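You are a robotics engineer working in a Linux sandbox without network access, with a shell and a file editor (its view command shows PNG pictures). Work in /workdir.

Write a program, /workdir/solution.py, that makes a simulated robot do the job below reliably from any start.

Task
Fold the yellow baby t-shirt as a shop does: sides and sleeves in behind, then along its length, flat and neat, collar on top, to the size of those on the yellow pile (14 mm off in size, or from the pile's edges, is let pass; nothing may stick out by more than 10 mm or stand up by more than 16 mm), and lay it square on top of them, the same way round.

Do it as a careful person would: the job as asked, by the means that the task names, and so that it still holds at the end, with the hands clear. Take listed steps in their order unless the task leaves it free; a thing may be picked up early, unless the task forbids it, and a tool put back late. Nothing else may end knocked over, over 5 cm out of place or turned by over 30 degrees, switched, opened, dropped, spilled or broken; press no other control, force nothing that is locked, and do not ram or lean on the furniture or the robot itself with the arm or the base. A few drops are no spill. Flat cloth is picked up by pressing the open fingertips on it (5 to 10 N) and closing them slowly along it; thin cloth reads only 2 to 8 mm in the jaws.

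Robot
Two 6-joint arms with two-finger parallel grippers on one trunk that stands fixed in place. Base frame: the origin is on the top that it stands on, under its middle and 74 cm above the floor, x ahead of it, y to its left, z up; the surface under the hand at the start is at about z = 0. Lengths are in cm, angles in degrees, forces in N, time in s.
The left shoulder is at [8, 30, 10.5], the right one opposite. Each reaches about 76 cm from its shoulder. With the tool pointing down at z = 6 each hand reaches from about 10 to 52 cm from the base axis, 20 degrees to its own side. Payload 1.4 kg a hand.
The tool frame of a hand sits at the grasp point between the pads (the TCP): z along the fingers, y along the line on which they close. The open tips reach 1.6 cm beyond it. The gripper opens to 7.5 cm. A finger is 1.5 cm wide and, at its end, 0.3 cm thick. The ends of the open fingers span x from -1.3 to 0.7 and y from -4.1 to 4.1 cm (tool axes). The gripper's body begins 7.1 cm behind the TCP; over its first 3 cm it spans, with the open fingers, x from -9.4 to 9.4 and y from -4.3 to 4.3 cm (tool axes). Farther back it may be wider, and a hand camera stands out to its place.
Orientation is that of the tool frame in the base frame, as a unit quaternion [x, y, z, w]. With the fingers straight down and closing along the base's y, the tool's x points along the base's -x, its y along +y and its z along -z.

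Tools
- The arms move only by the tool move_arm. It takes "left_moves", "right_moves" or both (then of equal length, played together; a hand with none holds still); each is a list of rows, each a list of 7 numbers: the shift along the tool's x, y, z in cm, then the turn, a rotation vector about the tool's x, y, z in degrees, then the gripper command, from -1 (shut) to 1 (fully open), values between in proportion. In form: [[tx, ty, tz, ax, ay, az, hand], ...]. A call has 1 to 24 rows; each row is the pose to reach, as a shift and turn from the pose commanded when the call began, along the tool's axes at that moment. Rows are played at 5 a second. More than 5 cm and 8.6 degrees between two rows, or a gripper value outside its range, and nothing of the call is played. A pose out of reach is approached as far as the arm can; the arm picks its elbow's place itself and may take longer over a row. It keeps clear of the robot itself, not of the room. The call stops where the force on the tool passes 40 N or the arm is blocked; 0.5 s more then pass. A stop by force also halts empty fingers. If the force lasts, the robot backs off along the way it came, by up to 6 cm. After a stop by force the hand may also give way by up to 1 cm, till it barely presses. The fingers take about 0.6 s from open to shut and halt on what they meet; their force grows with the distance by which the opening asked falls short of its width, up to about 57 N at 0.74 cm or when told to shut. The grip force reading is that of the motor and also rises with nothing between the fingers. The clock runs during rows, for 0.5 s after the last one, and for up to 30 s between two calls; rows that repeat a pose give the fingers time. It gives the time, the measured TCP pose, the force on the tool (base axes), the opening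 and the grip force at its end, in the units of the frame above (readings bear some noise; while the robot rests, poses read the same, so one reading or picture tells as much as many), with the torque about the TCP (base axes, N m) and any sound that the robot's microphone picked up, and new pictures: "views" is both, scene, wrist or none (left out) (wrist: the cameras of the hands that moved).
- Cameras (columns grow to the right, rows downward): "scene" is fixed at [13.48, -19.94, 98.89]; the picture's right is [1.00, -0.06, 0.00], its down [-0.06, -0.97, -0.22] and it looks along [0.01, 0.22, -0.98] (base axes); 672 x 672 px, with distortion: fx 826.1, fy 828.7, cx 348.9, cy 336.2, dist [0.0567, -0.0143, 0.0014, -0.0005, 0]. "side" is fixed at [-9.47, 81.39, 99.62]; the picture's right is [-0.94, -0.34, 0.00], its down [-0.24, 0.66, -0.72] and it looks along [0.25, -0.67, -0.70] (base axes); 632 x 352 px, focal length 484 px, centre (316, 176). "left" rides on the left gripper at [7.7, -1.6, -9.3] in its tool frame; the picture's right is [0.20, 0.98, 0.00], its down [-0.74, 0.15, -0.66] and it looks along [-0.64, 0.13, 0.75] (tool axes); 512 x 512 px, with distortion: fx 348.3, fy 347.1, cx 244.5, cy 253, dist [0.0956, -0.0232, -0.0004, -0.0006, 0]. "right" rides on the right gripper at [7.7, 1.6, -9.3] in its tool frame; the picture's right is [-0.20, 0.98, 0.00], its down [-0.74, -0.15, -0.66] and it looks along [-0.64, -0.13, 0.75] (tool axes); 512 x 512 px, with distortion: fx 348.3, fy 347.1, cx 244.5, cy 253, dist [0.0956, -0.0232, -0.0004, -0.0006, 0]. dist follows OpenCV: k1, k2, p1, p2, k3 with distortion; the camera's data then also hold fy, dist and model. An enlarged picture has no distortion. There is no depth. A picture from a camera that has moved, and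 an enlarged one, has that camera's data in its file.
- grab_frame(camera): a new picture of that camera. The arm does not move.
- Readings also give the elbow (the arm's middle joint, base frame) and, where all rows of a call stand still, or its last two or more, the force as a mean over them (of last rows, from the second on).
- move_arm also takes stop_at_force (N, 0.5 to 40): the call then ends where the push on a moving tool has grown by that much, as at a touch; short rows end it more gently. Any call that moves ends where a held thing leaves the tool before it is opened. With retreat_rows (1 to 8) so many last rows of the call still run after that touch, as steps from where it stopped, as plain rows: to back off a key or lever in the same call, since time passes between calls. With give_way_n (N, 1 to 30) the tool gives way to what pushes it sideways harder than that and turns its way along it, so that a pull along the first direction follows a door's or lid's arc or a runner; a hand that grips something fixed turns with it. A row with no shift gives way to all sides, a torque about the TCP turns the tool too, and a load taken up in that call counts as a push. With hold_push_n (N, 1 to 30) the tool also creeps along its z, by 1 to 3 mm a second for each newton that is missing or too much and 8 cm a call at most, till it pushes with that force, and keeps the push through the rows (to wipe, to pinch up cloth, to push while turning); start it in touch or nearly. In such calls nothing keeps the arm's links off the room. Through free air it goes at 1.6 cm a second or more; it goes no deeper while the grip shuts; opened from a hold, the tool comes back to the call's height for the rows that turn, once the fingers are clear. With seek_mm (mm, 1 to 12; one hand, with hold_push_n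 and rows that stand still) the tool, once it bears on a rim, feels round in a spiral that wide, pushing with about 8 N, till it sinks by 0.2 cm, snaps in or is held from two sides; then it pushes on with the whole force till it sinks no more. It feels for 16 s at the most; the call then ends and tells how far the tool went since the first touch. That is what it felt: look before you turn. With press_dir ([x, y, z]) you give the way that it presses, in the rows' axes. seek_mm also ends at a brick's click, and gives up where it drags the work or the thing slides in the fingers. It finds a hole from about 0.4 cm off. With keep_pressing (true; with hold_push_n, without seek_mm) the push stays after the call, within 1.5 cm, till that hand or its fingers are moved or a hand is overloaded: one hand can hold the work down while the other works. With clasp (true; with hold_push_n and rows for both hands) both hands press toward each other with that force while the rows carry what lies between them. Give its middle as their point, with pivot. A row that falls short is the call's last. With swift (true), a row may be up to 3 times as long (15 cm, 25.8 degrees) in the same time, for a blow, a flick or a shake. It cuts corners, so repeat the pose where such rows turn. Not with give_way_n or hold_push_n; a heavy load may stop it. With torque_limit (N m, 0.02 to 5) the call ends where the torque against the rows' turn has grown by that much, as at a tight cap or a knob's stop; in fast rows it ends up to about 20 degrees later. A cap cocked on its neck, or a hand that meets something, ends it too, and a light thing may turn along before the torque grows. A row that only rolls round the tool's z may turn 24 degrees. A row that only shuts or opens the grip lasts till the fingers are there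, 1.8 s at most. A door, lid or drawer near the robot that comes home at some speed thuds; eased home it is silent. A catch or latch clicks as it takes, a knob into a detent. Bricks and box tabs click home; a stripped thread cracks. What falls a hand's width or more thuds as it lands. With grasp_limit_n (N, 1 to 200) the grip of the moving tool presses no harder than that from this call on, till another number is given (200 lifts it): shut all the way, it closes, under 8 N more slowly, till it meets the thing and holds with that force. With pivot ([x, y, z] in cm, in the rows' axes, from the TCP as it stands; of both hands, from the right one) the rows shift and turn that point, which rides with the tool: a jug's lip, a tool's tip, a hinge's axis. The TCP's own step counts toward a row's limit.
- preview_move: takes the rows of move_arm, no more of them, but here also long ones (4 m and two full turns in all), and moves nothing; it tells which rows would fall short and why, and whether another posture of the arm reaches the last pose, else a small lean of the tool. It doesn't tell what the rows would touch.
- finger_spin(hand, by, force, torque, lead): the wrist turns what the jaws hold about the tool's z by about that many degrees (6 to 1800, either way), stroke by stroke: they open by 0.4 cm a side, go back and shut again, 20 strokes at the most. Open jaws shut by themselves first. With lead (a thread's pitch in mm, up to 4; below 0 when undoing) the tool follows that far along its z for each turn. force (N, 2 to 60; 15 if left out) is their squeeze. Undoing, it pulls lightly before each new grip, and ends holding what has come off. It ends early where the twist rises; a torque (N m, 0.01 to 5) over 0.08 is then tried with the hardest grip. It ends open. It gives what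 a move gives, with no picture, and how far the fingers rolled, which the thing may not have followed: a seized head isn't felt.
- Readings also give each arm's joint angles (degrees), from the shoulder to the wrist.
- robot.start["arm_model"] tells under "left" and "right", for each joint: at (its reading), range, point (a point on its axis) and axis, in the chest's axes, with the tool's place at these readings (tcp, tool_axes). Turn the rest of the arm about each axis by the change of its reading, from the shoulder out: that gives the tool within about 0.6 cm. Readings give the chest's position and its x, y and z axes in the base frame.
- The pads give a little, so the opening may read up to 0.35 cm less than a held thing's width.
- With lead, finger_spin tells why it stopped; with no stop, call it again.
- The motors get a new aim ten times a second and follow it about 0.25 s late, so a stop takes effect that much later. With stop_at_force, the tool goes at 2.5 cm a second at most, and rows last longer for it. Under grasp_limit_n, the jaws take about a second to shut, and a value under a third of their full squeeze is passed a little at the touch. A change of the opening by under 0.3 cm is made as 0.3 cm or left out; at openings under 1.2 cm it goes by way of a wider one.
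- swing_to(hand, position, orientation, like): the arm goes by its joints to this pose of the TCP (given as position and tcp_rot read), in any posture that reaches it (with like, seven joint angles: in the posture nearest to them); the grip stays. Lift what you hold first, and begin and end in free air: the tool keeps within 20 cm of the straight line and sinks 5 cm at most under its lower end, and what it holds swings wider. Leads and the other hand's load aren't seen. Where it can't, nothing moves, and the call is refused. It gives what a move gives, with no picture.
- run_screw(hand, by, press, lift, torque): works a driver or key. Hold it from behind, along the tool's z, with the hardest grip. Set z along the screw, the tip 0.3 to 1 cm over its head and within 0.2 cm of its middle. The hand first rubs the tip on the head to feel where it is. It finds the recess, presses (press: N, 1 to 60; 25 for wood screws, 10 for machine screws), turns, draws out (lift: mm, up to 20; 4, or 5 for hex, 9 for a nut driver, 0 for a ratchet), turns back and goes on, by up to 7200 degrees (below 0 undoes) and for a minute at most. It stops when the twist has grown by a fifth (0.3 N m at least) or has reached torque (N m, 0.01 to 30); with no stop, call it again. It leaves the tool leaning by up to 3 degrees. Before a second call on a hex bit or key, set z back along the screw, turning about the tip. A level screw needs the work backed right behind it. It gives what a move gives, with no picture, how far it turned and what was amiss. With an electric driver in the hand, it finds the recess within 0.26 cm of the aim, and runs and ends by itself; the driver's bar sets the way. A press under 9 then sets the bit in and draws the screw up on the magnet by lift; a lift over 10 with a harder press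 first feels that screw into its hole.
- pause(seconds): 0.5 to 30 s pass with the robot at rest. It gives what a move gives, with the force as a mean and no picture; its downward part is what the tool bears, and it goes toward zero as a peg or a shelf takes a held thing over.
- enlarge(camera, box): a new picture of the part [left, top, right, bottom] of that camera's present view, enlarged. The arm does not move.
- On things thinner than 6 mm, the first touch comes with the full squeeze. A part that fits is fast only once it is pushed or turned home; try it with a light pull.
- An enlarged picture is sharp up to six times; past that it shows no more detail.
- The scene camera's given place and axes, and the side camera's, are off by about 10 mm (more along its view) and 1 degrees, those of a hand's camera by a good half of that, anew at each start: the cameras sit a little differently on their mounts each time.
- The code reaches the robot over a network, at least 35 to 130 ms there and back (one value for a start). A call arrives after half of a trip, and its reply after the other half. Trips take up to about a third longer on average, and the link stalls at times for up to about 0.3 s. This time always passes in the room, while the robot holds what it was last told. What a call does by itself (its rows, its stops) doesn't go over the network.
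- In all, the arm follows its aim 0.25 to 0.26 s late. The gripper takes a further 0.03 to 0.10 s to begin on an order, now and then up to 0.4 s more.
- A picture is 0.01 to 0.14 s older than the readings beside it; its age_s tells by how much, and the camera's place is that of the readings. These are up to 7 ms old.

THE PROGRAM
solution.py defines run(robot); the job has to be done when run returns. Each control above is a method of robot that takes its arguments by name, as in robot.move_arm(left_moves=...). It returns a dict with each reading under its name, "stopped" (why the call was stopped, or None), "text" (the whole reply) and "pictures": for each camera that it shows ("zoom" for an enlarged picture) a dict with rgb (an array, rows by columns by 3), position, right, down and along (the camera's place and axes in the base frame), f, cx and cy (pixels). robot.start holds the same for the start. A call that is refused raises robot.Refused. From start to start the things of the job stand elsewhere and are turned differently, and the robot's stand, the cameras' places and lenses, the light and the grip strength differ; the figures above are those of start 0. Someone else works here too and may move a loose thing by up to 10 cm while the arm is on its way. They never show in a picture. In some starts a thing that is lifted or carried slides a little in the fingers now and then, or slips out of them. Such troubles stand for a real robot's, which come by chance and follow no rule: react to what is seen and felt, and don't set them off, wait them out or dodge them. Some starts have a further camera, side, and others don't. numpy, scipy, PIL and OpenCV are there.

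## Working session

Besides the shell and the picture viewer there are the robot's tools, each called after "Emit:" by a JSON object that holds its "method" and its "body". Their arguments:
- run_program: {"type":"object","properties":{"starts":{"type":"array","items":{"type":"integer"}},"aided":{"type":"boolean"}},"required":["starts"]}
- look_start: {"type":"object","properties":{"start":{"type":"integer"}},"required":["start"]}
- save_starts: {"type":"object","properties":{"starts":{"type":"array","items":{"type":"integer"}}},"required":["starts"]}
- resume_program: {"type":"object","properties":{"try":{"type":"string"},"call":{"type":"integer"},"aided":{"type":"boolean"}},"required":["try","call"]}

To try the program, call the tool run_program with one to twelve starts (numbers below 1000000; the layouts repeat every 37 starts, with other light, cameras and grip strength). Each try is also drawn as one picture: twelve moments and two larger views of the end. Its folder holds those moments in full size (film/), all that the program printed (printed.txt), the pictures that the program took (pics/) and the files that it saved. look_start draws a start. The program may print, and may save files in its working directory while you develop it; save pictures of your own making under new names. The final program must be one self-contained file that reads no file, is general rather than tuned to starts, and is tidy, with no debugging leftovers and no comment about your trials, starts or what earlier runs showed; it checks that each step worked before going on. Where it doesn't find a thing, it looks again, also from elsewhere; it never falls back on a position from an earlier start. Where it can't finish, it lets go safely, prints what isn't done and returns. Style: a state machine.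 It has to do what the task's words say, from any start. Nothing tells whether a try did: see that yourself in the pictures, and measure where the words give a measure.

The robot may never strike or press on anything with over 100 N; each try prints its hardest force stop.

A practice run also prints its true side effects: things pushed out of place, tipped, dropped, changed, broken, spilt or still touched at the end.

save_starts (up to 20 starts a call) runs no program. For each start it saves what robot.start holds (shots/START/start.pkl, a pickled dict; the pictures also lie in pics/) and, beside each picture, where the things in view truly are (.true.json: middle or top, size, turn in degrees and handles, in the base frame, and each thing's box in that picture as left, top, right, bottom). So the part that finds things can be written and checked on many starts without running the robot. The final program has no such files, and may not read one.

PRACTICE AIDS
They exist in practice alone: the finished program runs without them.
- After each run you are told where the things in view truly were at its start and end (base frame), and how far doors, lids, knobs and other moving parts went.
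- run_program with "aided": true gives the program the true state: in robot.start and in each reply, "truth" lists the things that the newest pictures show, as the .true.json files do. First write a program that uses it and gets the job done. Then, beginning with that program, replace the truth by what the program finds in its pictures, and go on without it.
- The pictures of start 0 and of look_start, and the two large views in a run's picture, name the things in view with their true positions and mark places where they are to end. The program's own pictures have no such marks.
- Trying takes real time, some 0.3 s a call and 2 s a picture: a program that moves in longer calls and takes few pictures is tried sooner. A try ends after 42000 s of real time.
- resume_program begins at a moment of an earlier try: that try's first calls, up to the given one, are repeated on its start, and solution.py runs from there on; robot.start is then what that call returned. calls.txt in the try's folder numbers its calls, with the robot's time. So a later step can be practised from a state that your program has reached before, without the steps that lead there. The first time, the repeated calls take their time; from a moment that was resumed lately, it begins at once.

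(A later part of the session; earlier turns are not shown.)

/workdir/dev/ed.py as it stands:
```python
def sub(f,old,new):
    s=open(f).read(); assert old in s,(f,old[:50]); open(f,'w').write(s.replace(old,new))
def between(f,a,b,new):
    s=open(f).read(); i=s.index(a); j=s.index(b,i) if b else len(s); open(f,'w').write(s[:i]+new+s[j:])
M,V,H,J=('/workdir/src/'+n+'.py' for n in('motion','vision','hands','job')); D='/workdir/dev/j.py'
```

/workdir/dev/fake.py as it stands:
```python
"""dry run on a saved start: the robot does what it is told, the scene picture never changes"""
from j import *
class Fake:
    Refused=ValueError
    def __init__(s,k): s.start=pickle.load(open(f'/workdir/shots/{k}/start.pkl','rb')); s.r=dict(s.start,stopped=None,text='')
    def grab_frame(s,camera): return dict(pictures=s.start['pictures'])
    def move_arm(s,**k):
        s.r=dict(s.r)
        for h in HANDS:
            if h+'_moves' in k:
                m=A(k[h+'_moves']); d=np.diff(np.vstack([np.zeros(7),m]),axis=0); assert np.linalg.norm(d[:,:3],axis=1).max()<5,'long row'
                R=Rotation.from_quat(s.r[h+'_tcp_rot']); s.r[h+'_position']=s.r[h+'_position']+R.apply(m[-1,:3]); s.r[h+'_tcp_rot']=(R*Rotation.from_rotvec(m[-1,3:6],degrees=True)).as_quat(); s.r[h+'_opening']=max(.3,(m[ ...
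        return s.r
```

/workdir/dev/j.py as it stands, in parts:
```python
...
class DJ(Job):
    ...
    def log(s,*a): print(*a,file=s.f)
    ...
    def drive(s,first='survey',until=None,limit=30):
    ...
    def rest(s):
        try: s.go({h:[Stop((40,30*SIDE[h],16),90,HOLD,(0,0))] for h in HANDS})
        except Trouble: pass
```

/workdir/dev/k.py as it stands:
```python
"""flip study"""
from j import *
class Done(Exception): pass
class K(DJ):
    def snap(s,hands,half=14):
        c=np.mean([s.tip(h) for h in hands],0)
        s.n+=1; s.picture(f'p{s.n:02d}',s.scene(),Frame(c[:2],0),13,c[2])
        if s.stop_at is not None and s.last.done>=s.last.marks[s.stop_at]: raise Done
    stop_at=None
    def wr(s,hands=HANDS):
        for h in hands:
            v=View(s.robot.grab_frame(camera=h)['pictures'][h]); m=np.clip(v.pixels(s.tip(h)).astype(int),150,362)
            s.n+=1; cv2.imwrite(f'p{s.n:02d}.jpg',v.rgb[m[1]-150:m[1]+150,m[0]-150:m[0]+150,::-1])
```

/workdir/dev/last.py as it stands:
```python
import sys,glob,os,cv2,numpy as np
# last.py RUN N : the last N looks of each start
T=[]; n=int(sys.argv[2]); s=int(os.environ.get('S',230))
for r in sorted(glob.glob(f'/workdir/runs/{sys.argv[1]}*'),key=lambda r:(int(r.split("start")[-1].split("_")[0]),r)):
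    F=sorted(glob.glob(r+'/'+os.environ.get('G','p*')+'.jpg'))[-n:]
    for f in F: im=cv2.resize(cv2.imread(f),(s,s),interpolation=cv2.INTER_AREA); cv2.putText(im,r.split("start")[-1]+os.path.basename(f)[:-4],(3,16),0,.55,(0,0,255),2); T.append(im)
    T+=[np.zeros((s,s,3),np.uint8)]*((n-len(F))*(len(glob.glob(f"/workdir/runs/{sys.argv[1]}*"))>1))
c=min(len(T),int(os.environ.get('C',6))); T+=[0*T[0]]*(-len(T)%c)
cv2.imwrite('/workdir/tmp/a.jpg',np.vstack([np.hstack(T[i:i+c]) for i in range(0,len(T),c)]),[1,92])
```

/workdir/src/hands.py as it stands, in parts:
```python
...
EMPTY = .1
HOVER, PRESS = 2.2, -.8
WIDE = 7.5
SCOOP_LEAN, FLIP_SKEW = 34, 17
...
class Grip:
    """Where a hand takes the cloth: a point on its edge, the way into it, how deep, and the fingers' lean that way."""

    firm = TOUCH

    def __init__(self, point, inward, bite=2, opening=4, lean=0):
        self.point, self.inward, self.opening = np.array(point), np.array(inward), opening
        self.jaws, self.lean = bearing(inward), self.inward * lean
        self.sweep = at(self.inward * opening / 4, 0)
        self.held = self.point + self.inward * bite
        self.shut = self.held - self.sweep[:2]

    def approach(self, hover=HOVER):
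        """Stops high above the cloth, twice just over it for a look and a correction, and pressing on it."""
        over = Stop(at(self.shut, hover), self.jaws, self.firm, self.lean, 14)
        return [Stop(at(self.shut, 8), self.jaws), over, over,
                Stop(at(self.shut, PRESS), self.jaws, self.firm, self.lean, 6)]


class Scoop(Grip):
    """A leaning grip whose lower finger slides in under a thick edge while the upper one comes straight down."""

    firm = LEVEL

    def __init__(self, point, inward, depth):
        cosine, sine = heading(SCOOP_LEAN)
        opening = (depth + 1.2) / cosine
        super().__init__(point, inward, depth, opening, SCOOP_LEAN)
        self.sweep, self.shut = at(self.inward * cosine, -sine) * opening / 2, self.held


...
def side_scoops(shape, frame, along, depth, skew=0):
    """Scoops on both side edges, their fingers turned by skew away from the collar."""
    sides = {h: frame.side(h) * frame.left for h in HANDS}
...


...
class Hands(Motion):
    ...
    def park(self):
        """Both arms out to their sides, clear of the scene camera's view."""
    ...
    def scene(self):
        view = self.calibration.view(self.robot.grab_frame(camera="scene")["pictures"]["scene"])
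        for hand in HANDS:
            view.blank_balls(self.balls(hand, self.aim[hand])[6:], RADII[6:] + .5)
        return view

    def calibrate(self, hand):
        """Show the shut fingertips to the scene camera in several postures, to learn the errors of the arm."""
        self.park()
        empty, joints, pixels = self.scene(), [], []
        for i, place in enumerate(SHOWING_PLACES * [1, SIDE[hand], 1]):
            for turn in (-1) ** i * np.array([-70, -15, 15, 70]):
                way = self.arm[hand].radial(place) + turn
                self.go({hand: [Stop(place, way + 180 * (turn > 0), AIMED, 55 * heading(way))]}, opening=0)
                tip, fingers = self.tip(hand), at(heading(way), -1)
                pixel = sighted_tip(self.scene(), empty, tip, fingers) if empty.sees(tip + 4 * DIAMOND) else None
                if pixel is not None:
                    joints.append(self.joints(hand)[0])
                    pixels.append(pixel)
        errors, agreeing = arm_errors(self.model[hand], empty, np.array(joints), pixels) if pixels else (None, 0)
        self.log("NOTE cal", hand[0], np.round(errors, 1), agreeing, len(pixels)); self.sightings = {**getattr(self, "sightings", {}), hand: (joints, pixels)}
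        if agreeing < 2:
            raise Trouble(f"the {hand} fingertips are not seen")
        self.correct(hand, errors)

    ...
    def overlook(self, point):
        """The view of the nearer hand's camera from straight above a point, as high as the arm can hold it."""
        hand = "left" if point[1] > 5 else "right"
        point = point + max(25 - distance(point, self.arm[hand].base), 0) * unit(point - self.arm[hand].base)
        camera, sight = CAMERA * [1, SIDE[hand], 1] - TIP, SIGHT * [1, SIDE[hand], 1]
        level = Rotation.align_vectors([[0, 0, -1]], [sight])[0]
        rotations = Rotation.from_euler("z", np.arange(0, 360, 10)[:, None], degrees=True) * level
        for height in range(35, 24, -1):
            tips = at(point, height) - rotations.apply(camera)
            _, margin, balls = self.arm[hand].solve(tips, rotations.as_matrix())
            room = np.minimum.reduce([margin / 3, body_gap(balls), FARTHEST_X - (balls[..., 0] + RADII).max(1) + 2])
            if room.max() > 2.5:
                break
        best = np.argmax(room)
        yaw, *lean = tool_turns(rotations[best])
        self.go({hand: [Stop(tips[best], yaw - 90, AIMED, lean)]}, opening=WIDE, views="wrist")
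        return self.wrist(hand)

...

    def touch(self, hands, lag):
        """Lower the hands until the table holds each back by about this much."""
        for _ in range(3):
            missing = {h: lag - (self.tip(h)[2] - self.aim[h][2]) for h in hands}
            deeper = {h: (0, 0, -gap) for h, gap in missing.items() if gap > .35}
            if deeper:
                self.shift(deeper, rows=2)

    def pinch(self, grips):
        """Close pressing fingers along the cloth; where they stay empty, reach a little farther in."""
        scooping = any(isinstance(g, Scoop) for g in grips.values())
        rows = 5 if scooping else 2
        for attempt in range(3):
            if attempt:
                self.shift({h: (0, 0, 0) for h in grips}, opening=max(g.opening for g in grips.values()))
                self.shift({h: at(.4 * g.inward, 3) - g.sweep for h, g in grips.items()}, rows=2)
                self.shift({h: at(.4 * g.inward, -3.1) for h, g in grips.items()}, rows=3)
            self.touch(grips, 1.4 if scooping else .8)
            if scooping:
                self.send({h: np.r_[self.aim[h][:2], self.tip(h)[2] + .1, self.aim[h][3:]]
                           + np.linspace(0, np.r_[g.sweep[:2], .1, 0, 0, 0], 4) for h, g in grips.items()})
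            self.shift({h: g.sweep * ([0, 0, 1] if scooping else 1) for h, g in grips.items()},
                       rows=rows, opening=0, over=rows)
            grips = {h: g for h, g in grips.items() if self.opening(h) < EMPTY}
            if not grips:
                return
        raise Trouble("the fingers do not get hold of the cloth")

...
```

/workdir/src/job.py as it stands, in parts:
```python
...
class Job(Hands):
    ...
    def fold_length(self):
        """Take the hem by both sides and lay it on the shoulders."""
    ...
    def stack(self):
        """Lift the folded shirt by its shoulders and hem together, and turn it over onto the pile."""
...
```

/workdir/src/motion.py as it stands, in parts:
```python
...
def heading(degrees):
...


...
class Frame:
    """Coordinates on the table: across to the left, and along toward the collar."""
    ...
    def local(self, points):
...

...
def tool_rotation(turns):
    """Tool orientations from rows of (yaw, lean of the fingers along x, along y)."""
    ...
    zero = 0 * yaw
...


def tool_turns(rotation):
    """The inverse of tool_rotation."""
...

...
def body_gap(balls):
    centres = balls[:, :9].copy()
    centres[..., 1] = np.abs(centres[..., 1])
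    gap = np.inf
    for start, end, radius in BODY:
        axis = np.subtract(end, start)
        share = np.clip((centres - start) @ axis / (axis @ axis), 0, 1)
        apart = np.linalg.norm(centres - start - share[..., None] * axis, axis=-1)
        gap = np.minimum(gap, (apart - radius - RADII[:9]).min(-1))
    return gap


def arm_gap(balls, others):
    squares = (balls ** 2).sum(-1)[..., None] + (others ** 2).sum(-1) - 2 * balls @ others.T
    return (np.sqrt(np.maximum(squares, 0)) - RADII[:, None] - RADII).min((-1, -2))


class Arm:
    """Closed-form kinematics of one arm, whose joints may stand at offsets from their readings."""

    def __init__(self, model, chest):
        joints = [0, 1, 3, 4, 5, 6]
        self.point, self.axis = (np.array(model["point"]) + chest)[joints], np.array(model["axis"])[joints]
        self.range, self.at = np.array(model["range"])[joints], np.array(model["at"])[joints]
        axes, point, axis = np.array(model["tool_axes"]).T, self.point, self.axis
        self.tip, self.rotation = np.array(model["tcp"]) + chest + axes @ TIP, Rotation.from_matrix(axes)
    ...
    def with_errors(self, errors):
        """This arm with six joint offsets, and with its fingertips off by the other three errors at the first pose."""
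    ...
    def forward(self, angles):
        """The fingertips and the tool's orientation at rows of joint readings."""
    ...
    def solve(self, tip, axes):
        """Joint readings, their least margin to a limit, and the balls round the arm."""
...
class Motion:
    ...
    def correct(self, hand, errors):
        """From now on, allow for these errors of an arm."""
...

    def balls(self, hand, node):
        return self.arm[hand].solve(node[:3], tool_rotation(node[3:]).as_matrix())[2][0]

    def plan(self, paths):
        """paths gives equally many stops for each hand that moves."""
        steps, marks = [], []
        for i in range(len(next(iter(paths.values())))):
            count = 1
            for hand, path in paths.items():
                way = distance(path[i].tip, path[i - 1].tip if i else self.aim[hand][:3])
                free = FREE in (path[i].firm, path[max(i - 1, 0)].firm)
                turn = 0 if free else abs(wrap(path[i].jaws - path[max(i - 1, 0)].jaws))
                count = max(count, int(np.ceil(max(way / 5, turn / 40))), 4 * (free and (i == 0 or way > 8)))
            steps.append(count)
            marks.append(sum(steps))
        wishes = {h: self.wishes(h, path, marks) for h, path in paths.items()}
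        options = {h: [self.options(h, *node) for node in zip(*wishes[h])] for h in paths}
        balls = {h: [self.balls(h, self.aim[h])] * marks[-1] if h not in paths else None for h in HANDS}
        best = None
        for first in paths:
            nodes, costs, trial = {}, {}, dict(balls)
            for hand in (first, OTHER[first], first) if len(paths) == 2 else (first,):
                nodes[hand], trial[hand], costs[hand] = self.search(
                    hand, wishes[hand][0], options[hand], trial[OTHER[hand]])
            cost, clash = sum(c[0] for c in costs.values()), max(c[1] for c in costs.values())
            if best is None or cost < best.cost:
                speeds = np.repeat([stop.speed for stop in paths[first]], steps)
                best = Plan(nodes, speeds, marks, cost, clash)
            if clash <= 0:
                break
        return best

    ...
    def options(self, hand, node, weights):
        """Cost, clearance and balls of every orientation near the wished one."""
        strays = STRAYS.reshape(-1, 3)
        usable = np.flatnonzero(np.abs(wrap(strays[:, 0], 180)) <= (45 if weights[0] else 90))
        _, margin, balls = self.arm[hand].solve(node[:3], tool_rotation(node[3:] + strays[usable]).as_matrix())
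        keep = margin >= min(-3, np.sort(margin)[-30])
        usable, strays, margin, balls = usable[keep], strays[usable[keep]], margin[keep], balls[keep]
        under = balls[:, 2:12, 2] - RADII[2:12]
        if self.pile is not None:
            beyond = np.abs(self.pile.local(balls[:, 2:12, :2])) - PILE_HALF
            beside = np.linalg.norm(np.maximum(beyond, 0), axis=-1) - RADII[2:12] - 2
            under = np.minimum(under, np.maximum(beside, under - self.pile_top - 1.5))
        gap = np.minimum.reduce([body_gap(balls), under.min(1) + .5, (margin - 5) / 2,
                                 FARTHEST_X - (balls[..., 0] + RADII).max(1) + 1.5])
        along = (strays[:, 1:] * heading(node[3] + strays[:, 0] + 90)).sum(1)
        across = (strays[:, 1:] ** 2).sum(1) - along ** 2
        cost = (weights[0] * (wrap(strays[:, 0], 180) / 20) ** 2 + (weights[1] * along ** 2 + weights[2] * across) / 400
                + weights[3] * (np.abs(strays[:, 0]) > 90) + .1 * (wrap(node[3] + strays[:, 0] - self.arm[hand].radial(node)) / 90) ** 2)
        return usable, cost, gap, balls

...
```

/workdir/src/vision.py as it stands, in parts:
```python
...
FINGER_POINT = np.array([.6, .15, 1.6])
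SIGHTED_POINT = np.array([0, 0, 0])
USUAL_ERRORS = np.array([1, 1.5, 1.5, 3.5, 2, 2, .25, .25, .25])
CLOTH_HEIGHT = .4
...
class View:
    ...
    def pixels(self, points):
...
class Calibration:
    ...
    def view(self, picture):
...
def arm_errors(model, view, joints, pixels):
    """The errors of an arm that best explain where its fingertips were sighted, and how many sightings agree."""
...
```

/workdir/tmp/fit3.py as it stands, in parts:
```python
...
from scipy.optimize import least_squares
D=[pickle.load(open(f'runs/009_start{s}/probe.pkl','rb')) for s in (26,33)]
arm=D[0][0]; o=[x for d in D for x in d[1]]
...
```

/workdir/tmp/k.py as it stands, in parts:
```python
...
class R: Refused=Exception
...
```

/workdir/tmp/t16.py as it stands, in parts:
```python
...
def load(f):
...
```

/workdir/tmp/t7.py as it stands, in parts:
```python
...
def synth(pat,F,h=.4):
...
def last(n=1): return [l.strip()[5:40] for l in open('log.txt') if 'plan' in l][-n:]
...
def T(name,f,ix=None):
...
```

View /workdir/tmp/a.jpg

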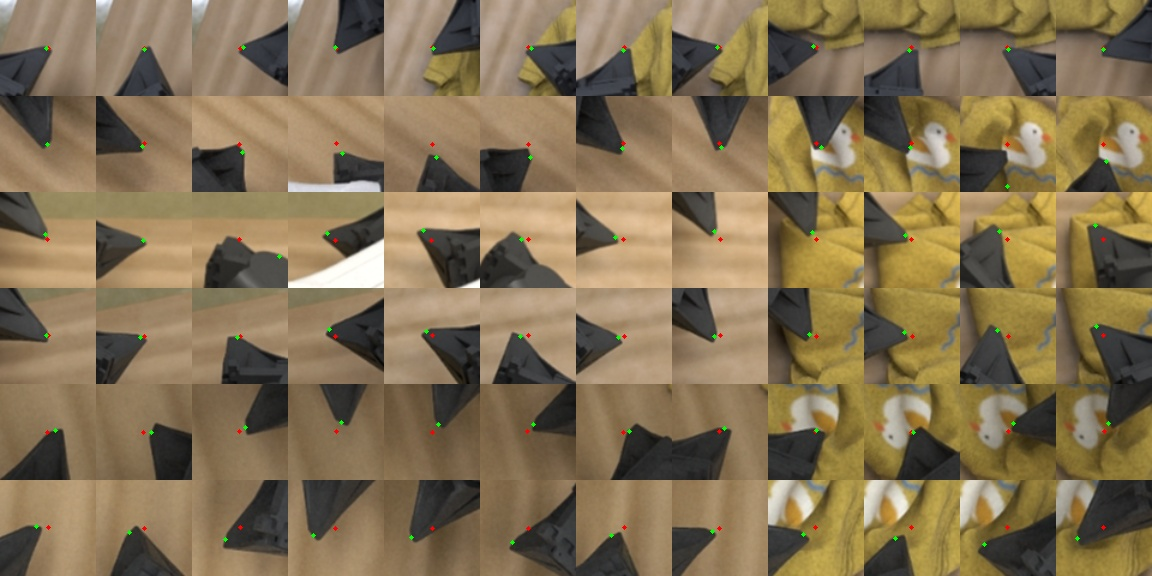

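```bash
cd /workdir; cat > tmp/c9.py <<'E'
from c1 import *
import glob
D=[]
for f in sorted(glob.glob('/workdir/runs/109*/cal.pkl')):
    d=pickle.load(open(f,'rb')); n=f.split('start')[1].split('/')[0]; v=d['calibration'].view(pickle.load(open(f'/workdir/shots/{n}/start.pkl','rb'))['pictures']['scene'])
    for h in HANDS: D.append((d['model'][h],v,A(d['sightings'][h][0]),A(d['sightings'][h][1])))
def miss(p,g):
    return [(v.pixels(t+R.apply(g))-P) for (m,v,Q,P),e in zip(D,p.reshape(-1,9)) for t,R in [m.with_errors(e).forward(Q)]]
for free in(0,1):
    r=optimize.least_squares(lambda p:np.r_[np.arcsinh(np.concatenate(miss(p[3:],p[:3]*free*A([1,0,1]))).ravel()/1.5),(p[3:].reshape(-1,9)/USUAL_ERRORS).ravel(),p[:3]],np.zeros(3+9*len(D)))
    e=np.linalg.norm(np.concatenate(miss(r.x[3:],r.x[:3]*free*A([1,0,1]))),axis=1)/9.4; E=r.x[3:].reshape(-1,9)
    print(r.x[:3].round(2),round(r.cost),np.percentile(e,[50,80,90]).round(2),'mean',E.mean(0).round(1),'sd',E.std(0).round(1))
E
cd tmp; python3 c9.py; cd ..; cat > solution.py <<'E'
import sys; sys.path.insert(0,'/workdir/dev')
from k import *
import job
class X(K):
    def pinch(s,grips): super().pinch(grips); s.wr()
def run(robot):
    b=X(robot,'086_start22/fold_length_91'); b.n=0; b.watch=dict(stack=(6,))
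    d=pickle.load(open('/workdir/runs/109_start22/cal.pkl','rb'))
    for h in HANDS: b.correct(h,arm_errors(b.model[h],d['calibration'].view(pickle.load(open('/workdir/shots/22/start.pkl','rb'))['pictures']['scene']),*map(A,d['sightings'][h]))[0])
    try:
        b.drive('press_sides',limit=24)
    except Done: pass
    except Exception: b.log(traceback.format_exc()); print('CRASH')
    b.rest()
E
```

```text
[0. 0. 0.] 191 [0.17 0.3  0.57] mean [-0.   0.1 -0.2 -0.4 -0.4 -0.4  0.1  0.  -0.1] sd [0.5 0.4 0.4 3.1 0.9 0.9 0.1 0.1 0.1]
[-0.18  0.   -0.12] 170 [0.14 0.25 0.42] mean [ 0.1 -0.1 -0.   0.1 -0.2 -0.6 -0.1 -0.  -0.1] sd [0.4 0.5 0.3 2.9 0.8 1.  0.1 0.1 0.1]
```

Emit:
{"method": "resume_program", "body": {"try": "086_start22", "call": 91, "aided": true}}

```text
start 22: the program ran to its end; ended at 340 s after 49 calls; force stops 0; side effects: none; picture: runs/110_start22/film.png
truly, at the start (base frame, cm): yellow baby t-shirt middle [24.3, -2.8, 1.7], its own corners (two of the hem, then the upper outer ends) [[23.6, -7.1, 0.2], [26.3, -4.0, 0.2], [16.2, 3.3, 0.2], [31.6, -0.7, 1.2]], the middle of its top edge [27.7, -10.9, 0.3], 35% lying open; folded baby t-shirt middle [30.1, 31.6, 5.0], turned 65.0 degrees; folded baby t-shirt middle [30.3, 32.9, 3.0], turned 66.0 degrees; folded baby t-shirt middle [29.6, 32.4, 1.0], turned 63.0 degrees; rose sample pack middle [25.0, -54.5, 1.2], turned 85.0 degrees; camomile sample pack middle [15.5, -54.5, 1.2], turned 92.0 degrees
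truly, at the end (base frame, cm): yellow baby t-shirt middle [25.8, -0.3, 0.8], its own corners (two of the hem, then the upper outer ends) [[9.8, -5.7, 0.4], [8.2, 5.9, 0.5], [30.9, -3.7, 2.0], [33.9, 2.3, 1.2]], the middle of its top edge [41.9, 1.3, 0.4], 57% lying open; folded baby t-shirt middle [29.9, 33.0, 5.0], turned 65.0 degrees; folded baby t-shirt middle [30.2, 34.3, 3.0], turned 66.0 degrees; folded baby t-shirt middle [29.5, 33.8, 1.0], turned 64.0 degrees; aloe sample pack middle [34.5, -54.5, 1.2], turned 94.0 degrees; rose sample pack middle [25.0, -54.5, 1.2], turned 85.0 degrees; camomile sample pack middle [15.5, -54.5, 1.2], turned 92.0 degrees
TROUBLE fold_length the fingers do not get hold of the cloth
TROUBLE fold_length a pose is out of reach
TROUBLE fold_length a pose is out of reach
```

```bash
cd /workdir; sed -n 7,40p runs/110_start22/log.txt | cut -c1-260; S=300 C=4 python3 dev/last.py 110 4
```

```text
SHIRT 1 526 top=3.0 z=0.8 open=0.57
  plan cost=11 clash=-1.2
  #98 t=269 w=70 |l [10.1  8.   3.4] d=[-0.1  0.1 -0.1] [-180.    0.  -34.] o=3.67 f=1.0 |r [10.1 -8.2  3.6] d=[-0.1  0.1  0.1] [180.  -0.  34.] o=3.6 f=2.1
  plan cost=3 clash=-1.2
  #100 t=271 w=75 |l [10.2  8.1  1.5] d=[-0.   0.1  1.3] [-180.    0.  -34.] o=3.67 f=27.5 |r [10.2 -8.2  1.5] d=[0. 0. 0.] [-180.   -0.   34.] o=3.6 f=2.0
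DETOUR ["right hand out of reach, approached as far as the arm can: row 1 (row 1: the arm would meet the robot's body; short by 0.7 cm and 0.0 degrees)"]
  #102 t=273 w=83 |r [10.2 -8.2  1.5] d=[-0.   0.   1.4] [-180.   -0.   34.] o=3.6 f=1.7
  #103 t=274 w=90 |l [10.2  8.   1.4] d=[ 0.   1.5 -0.3] [-180.    0.  -34.] o=3.67 f=12.6 |r [10.1 -7.   2.6] d=[-0.1 -0.3  0.9] [-180.   -0.   34.] o=3.6 f=-0.2
  #104 t=276 w=99 |l [10.3  5.8  1.3] d=[ 0.1 -0.7  0.6] [-180.    0.  -34.] o=0.31 f=2.4 |r [10.1 -6.9  2. ] d=[-0.  -0.1  1.3] [-180.   -0.   34.] o=0.0 f=0.3
  #105 t=277 w=104 |r [10.2 -6.8  2. ] d=[ 0.1 -0.1  1.3] [-180.   -0.   34.] o=3.6 f=0.7
  #106 t=278 w=109 |r [10.2 -8.   5.7] d=[ 0.  -0.2  1. ] [-180.   -0.   34.] o=3.6 f=-4.3
  #107 t=279 w=115 |r [10.2 -7.5  3. ] d=[ 0.1 -0.1  1.4] [-180.   -0.   34.] o=3.6 f=2.8
  #108 t=281 w=122 |r [10.  -6.3  4.1] d=[-0.1 -0.3  1. ] [-180.   -0.   34.] o=3.6 f=-1.1
  #109 t=282 w=129 |r [10.2 -6.   3.5] d=[ 0.  -0.   1.3] [-180.   -0.   34.] o=0.0 f=3.1
  #110 t=283 w=134 |r [10.2 -6.   3.4] d=[-0.  -0.1  1.3] [-180.   -0.   34.] o=3.6 f=0.5
  #111 t=284 w=138 |r [10.1 -7.2  7.1] d=[-0.  -0.2  1. ] [-180.   -0.   34.] o=3.6 f=-3.2
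  #112 t=286 w=145 |r [10.1 -6.8  4.4] d=[-0.  -0.1  1.3] [-180.   -0.   34.] o=3.6 f=1.1
  #113 t=287 w=154 |r [10.  -5.4  5.4] d=[-0.1 -0.3  0.9] [-180.   -0.   34.] o=3.6 f=-1.2
  #114 t=289 w=164 |r [10.1 -5.2  4.8] d=[-0.  -0.1  1.2] [-180.   -0.   34.] o=0.0 f=1.0
PINCH calls 14 ('l', 0.31) ('r', 0.0)
TROUBLE the fingers do not get hold of the cloth
  #115 t=290 w=168 |l [10.3  5.1  2. ] d=[ 0.1 -1.4  1.3] [-180.    0.  -34.] o=4.01 f=3.3 |r [10.1 -5.2  4.8] d=[-0.  -0.1  1.2] [-180.   -0.   34.] o=4.01 f=1.3
STATE fold_length call 115
  plan cost=4 clash=-1.5
  #117 t=297 w=177 |l [15.  50.3 14. ] d=[-0.   0.3 -0. ] [-9.  9.  2.] o=4.01 f=0.1 |r [ 14.8 -50.   15.5] d=[-0.2 -0.   1.5] [-336.    9.  -10.] o=4.01 f=0.9
SHIRT 2 527 top=3.0 z=0.8 open=0.57
  plan cost=15 clash=-0.8
  #121 t=306 w=185 |l [10.   7.2  3.5] d=[-0.  0. -0.] [-179.    0.  -34.] o=3.6 f=2.4 |r [10.3 -8.7  3.6] d=[-0.   0.1  0.1] [-179.   -0.   34.] o=3.6 f=1.5
  plan cost=6 clash=-0.8
DETOUR ["right hand out of reach, approached as far as the arm can: row 3 (row 3: the arm would meet the robot's body; short by 1.4 cm and 0.0 degrees)"]
DETOUR ["right hand out of reach, approached as far as the arm can: row 1 (row 1: the arm would meet the robot's body; short by 2.6 cm and 0.0 degrees)"]
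DETOUR ["right hand out of reach, approached as far as the arm can: row 1 (row 1: the arm would meet the robot's body; short by 2.6 cm and 0.0 degrees)"]
  #126 t=310 w=190 |l [10.   7.3  1.5] d=[-0.   0.1  1.2] [-179.    0.  -34.] o=3.6 f=25.0 |r [10.2 -8.8  2.8] d=[0. 0. 0.] [-179.   -1.   34.] o=3.6 f=0.2
TROUBLE a pose is out of reach
```

View /workdir/tmp/a.jpg

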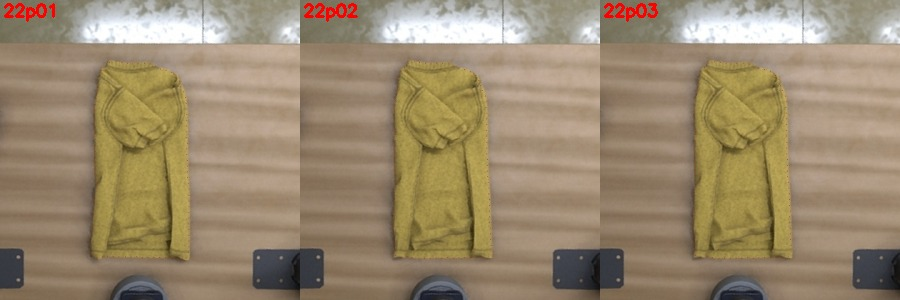

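```bash
cd /workdir/tmp; cat > c10.py <<'E'
from c1 import *
d=pickle.load(open('/workdir/runs/110_start22/fold_length_115.pkl','rb')); m,a=d['model']['right'],d['arm']['right']; print(a.shift,a.offsets)
def gaps(b): 
    c=b.copy(); c[:,1]=abs(c[:,1]); out=[]
    for s,e,r in BODY:
        ax=np.subtract(e,s); sh=np.clip((c-s)@ax/(ax@ax),0,1); out.append(np.linalg.norm(c-s-sh[:,None]*ax,axis=1)-r-RADII)
    return np.round(np.min(out,0)[:11],1),np.argmin(out,0)[:11]
for tip in((10.2,-8.2,1.5),(10.2,-8.8,2.8),(10.2,-8.2,.2)):
    q,_,b=a.solve(A(tip),tool_rotation([180,0,34]).as_matrix()); t,R=m.forward(q); _,_,b2=m.solve(t,R.as_matrix()); print(q.round(),t.round(1),tool_turns(R[0]).round(),*gaps(b[0]),*gaps(b2[0]),b2[0,7:9].round(1).tolist())
for tip in((10.2,-8.3,-1.2),):
    q,_,b=m.solve(A(tip),tool_rotation([180,0,34]).as_matrix()); print(q.round(),*gaps(b[0]),b[0,7:9].round(1).tolist())
P=pickle.load(open('probe.pkl','rb')); print(type(P),len(P),P[0] if isinstance(P,list) else P.keys())
E
python3 c10.py
```

```text
[-2.91489311 -0.22007193 -0.12443631] [-0.06719509 -0.61484564 -0.34160171 -6.30666135 -0.31731962  0.88788491]
[[  77.  -43.  163.   34.   83. -102.]] [[ 12.6 -10.6  -0.3]] [-180.   -1.   27.] [5.1 3.3 4.2 0.7 2.5 9.8 2.2 8.5 2.  2.8 6.1] [0 3 0 3 3 3 2 2 2 2 2] [ 7.3  2.8  5.5 -1.5  1.6 11.2  1.6  7.7  1.9  2.7  6.1] [3 3 3 3 3 3 2 2 2 2 2] [[9.7, -13.6, 18.7], [7.8, -22.0, 22.7]]
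[[  77.  -47.  161.   40.   83. -102.]] [[ 12.6 -11.2   1. ]] [-180.   -1.   27.] [ 5.7  2.8  5.3  0.8  2.7 10.1  2.1  8.6  2.8  3.4  6.4] [0 3 0 3 3 2 2 2 2 2 2] [ 7.   2.3  5.6 -1.3  1.9 11.3  1.5  7.7  2.7  3.3  6.3] [3 3 3 3 3 2 2 2 2 2 2] [[9.8, -14.2, 20.0], [7.8, -22.6, 24.0]]
[[  77.  -42.  166.   30.   83. -102.]] [[ 12.6 -10.6  -1.6]] [-180.   -1.   27.] [4.9 3.3 3.7 0.2 1.8 9.2 1.9 8.  1.  2.1 5.8] [0 3 0 3 3 3 2 2 2 2 2] [ 7.2  2.9  4.9 -2.   1.  10.8  1.3  7.2  0.9  2.   5.8] [3 3 3 3 3 3 2 2 2 2 2] [[9.7, -13.6, 17.4], [7.8, -22.1, 21.4]]
[[ 91. -43. 169.  19.  91. -89.]] [ 4.8  3.5  3.4 -0.1  1.2  8.7  1.4  6.9 -0.6  0.9  5.3] [0 3 0 3 3 3 3 2 2 2 2] [[5.7, -13.5, 17.3], [5.9, -22.6, 20.1]]Traceback (most recent call last):
  File "/workdir/tmp/c10.py", line 12, in <module>
    P=pickle.load(open('probe.pkl','rb')); print(type(P),len(P),P[0] if isinstance(P,list) else P.keys())
                                                                                                ^^^^^^
AttributeError: 'tuple' object has no attribute 'keys'
```

```bash
cd /workdir && cat > tmp/e.py <<'E'
import sys; sys.path.insert(0,'/workdir/dev')
from ed import *
sub(M,"centres = balls[:, :9].copy()","centres = balls[..., :9, :].copy()")
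sub(M,"(apart - radius - RADII[:9]).min(-1))","(apart - radius - RADII[:9]).min((-1, -2)))")
between(M,"    squares = (balls ** 2)","class Arm:",'''    squares = (balls ** 2).sum(-1)[..., None] + (others ** 2).sum(-1)[:, None] - 2 * balls @ others.transpose(0, 2, 1)
    return (np.sqrt(np.maximum(squares, 0)) - RADII[:, None] - RADII).min((-1, -2, -3))


''')
between(M,"    def balls(self, hand, node):","    def plan(self",'''    def postures(self, hand, tip, axes):
        """The joints' margin, and the balls round the arm both as it truly stands and as the robot reads it."""
        joints, margin, balls = self.arm[hand].solve(tip, axes)
        tip, rotation = self.model[hand].forward(joints)
        return margin, np.stack([balls, self.model[hand].solve(tip, rotation.as_matrix())[2]], 1)

    def balls(self, hand, node):
        return self.postures(hand, node[:3], tool_rotation(node[3:]).as_matrix())[1][0]

''')
sub(M,"_, margin, balls = self.arm[hand].solve(node[:3], tool_rotation(node[3:] + strays[usable]).as_matrix())","margin, balls = self.postures(hand, node[:3], tool_rotation(node[3:] + strays[usable]).as_matrix())")
sub(M,"under = balls[:, 2:12, 2]","under = balls[:, 0, 2:12, 2]")
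sub(M,"self.pile.local(balls[:, 2:12, :2])","self.pile.local(balls[:, 0, 2:12, :2])")
sub(M,"FARTHEST_X - (balls[..., 0] + RADII)","FARTHEST_X - (balls[:, 0, :, 0] + RADII)")
sub(H,"self.balls(hand, self.aim[hand])[6:]","self.balls(hand, self.aim[hand])[0, 6:]")
sub(H,"_, margin, balls = self.arm[hand].solve(tips, rotations.as_matrix())","margin, balls = self.postures(hand, tips, rotations.as_matrix())")
sub(H,"FARTHEST_X - (balls[..., 0] + RADII)","FARTHEST_X - (balls[:, 0, :, 0] + RADII)")
sub(H,"HOVER, PRESS = 2.2, -.8\n","HOVER = 2.2\n")
sub(H,"    firm = TOUCH\n","    firm, floor, creep = TOUCH, -.8, .4\n")
sub(H,"    firm = LEVEL\n","    firm, floor, creep = LEVEL, -.4, 0\n")
sub(H,"at(self.shut, PRESS)","at(self.shut, self.floor)")
sub(H,".4 * g.inward","g.creep * g.inward")
sub(H,"self.touch(grips, 1.4 if scooping else .8)","self.touch(grips)")
sub(H,"def touch(self, hands, lag):","def touch(self, hands, lag=.8):")
sub(H,"self.tip(h)[2] + .1, self.aim","self.tip(h)[2] + .2, self.aim")
sub(V,"SIGHTED_POINT = np.array([0, 0, 0])","SIGHTED_POINT = np.array([-.18, 0, -.12])")
sub(V,"[1, 1.5, 1.5, 3.5, 2, 2, .25, .25, .25]","[.7, .7, .7, 3.5, 1.3, 1.3, .15, .15, .15]")
sub(H,"if agreeing < 2:","if agreeing < 5:")
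sub(H,"at(heading(way), -1)","at(heading(way), -.7)")
E
python3 tmp/e.py; cat > tmp/c11.py <<'E'
from t7 import *
import time
for e4 in(0,-6.5,6.5):
  for h in HANDS: b.correct(h,A([0,0,0,e4,0,0,0,0,0]))
  for x,y in((8,0),(9.5,0),(11,0),(9.5,-3)):
    t=time.time(); F=b.frame=b.place=Frame((x,y),0); b.find_shirt=lambda *a:synth(STRIP,F); T(f'{e4} {x} {y} length',b.fold_length,(1,)); 
print(time.time()-t)
E
cd tmp/dry && PYTHONPATH=$PYTHONPATH:/workdir/tmp python3 ../c11.py
```

```text
0 8 0 length ['cost=4 clash=-1.3'] [[[-180, 0, -34]], [[180, 0, 34]]]
0 9.5 0 length ['cost=4 clash=-1.3'] [[[-180, 0, -34]], [[180, 0, 34]]]
0 11 0 length ['cost=3 clash=-1.1'] [[[-180, 0, -34]], [[180, 0, 34]]]
0 9.5 -3 length ['cost=51 clash=0.0'] [[[-180, 0, -34]], [[0, 0, 34]]]
-6.5 8 0 length ['cost=37 clash=0.3'] [[[-180, 0, -34]], [[180, 0, 34]]]
-6.5 9.5 0 length ['cost=31 clash=0.1'] [[[-180, 0, -34]], [[180, 0, 34]]]
-6.5 11 0 length ['cost=19 clash=-0.3'] [[[-180, 0, -34]], [[180, 0, 34]]]
-6.5 9.5 -3 length ['cost=53 clash=0.0'] [[[-180, 0, -34]], [[0, 0, 34]]]
6.5 8 0 length ['cost=16 clash=-0.3'] [[[-180, 0, -34]], [[180, 0, 34]]]
6.5 9.5 0 length ['cost=4 clash=-1.3'] [[[-180, 0, -34]], [[180, 0, 34]]]
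6.5 11 0 length ['cost=3 clash=-1.5'] [[[-180, 0, -34]], [[180, 0, 34]]]
6.5 9.5 -3 length ['cost=73 clash=0.8'] [[[-180, 0, -34]], [[0, 0, 34]]]
4.583460569381714
```

```bash
cd /workdir; cat > tmp/c11.py <<'E'
from t7 import *
import hands
def cl():
    L=[l for l in open('log.txt') if 'plan' in l][-2:]; return '/'.join(l.split()[1][5:] for l in L[-1:])+':'+str(max(float(l.split('clash=')[1]) for l in L))
for lean,skew in((34,0),(27,0),(30,-12)):
  hands.SCOOP_LEAN=lean; import job; job.side_scoops=lambda s,f,a,d,k=0:hands.side_scoops(s,f,a,d,skew)
  for x,y in((8.5,0),(11.5,0),(11.5,-2),(11.5,-3.5)):
    o=[]
    for e4 in(0,-6,6):
      for h in HANDS: b.correct(h,A([0,0,0,e4,0,0,0,0,0]))
      F=b.frame=b.place=Frame((x,y),0); b.find_shirt=lambda *a:synth(STRIP,F)
      try: b.fold_length()
      except Trouble: pass
      o.append(cl()+str([int(n[1,3]) for n in b.last.nodes.values()])); b.park()
    print(lean,skew,x,y,*o)
E
cd tmp/dry && PYTHONPATH=$PYTHONPATH:/workdir/tmp python3 ../c11.py
```

```text
34 0 8.5 0 4:-1.3[-180, 179] 30:0.1[-180, 179] 6:-0.9[-180, 179]
34 0 11.5 0 4:-1.3[-180, 179] 16:-0.5[-180, 179] 3:-1.5[-180, 179]
34 0 11.5 -2 19:0.3[-180, 179] 43:-0.6[-180, 0] 21:0.3[-180, 179]
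34 0 11.5 -3.5 39:-1.0[-179, 0] 42:-0.8[-179, 0] 53:0.3[-179, 0]
27 0 8.5 0 6:-0.9[-180, 179] 9:-0.7[-180, 179] 21:-0.1[-180, 179]
27 0 11.5 0 4:-1.3[-180, 179] 7:-1.2[-180, 179] 5:-1.1[-180, 179]
27 0 11.5 -2 7:-0.6[-180, 179] 26:0.5[-180, 179] 17:0.1[-180, 179]
27 0 11.5 -3.5 44:0.8[59, -44] 45:-0.5[-179, 0] 69:0.8[44, 9]
30 -12 8.5 0 16:-0.3[-168, 167] 15:-0.3[-168, 167] 47:0.5[-168, 167]
30 -12 11.5 0 3:-1.3[-168, 167] 3:-1.3[-168, 167] 10:-0.6[-168, 167]
30 -12 11.5 -2 3:-0.9[-168, 167] 11:-0.2[-168, 167] 18:0.4[-168, 167]
30 -12 11.5 -3.5 16:-0.2[-167, 168] 42:-0.3[-167, -11] 52:0.9[58, 21]
```

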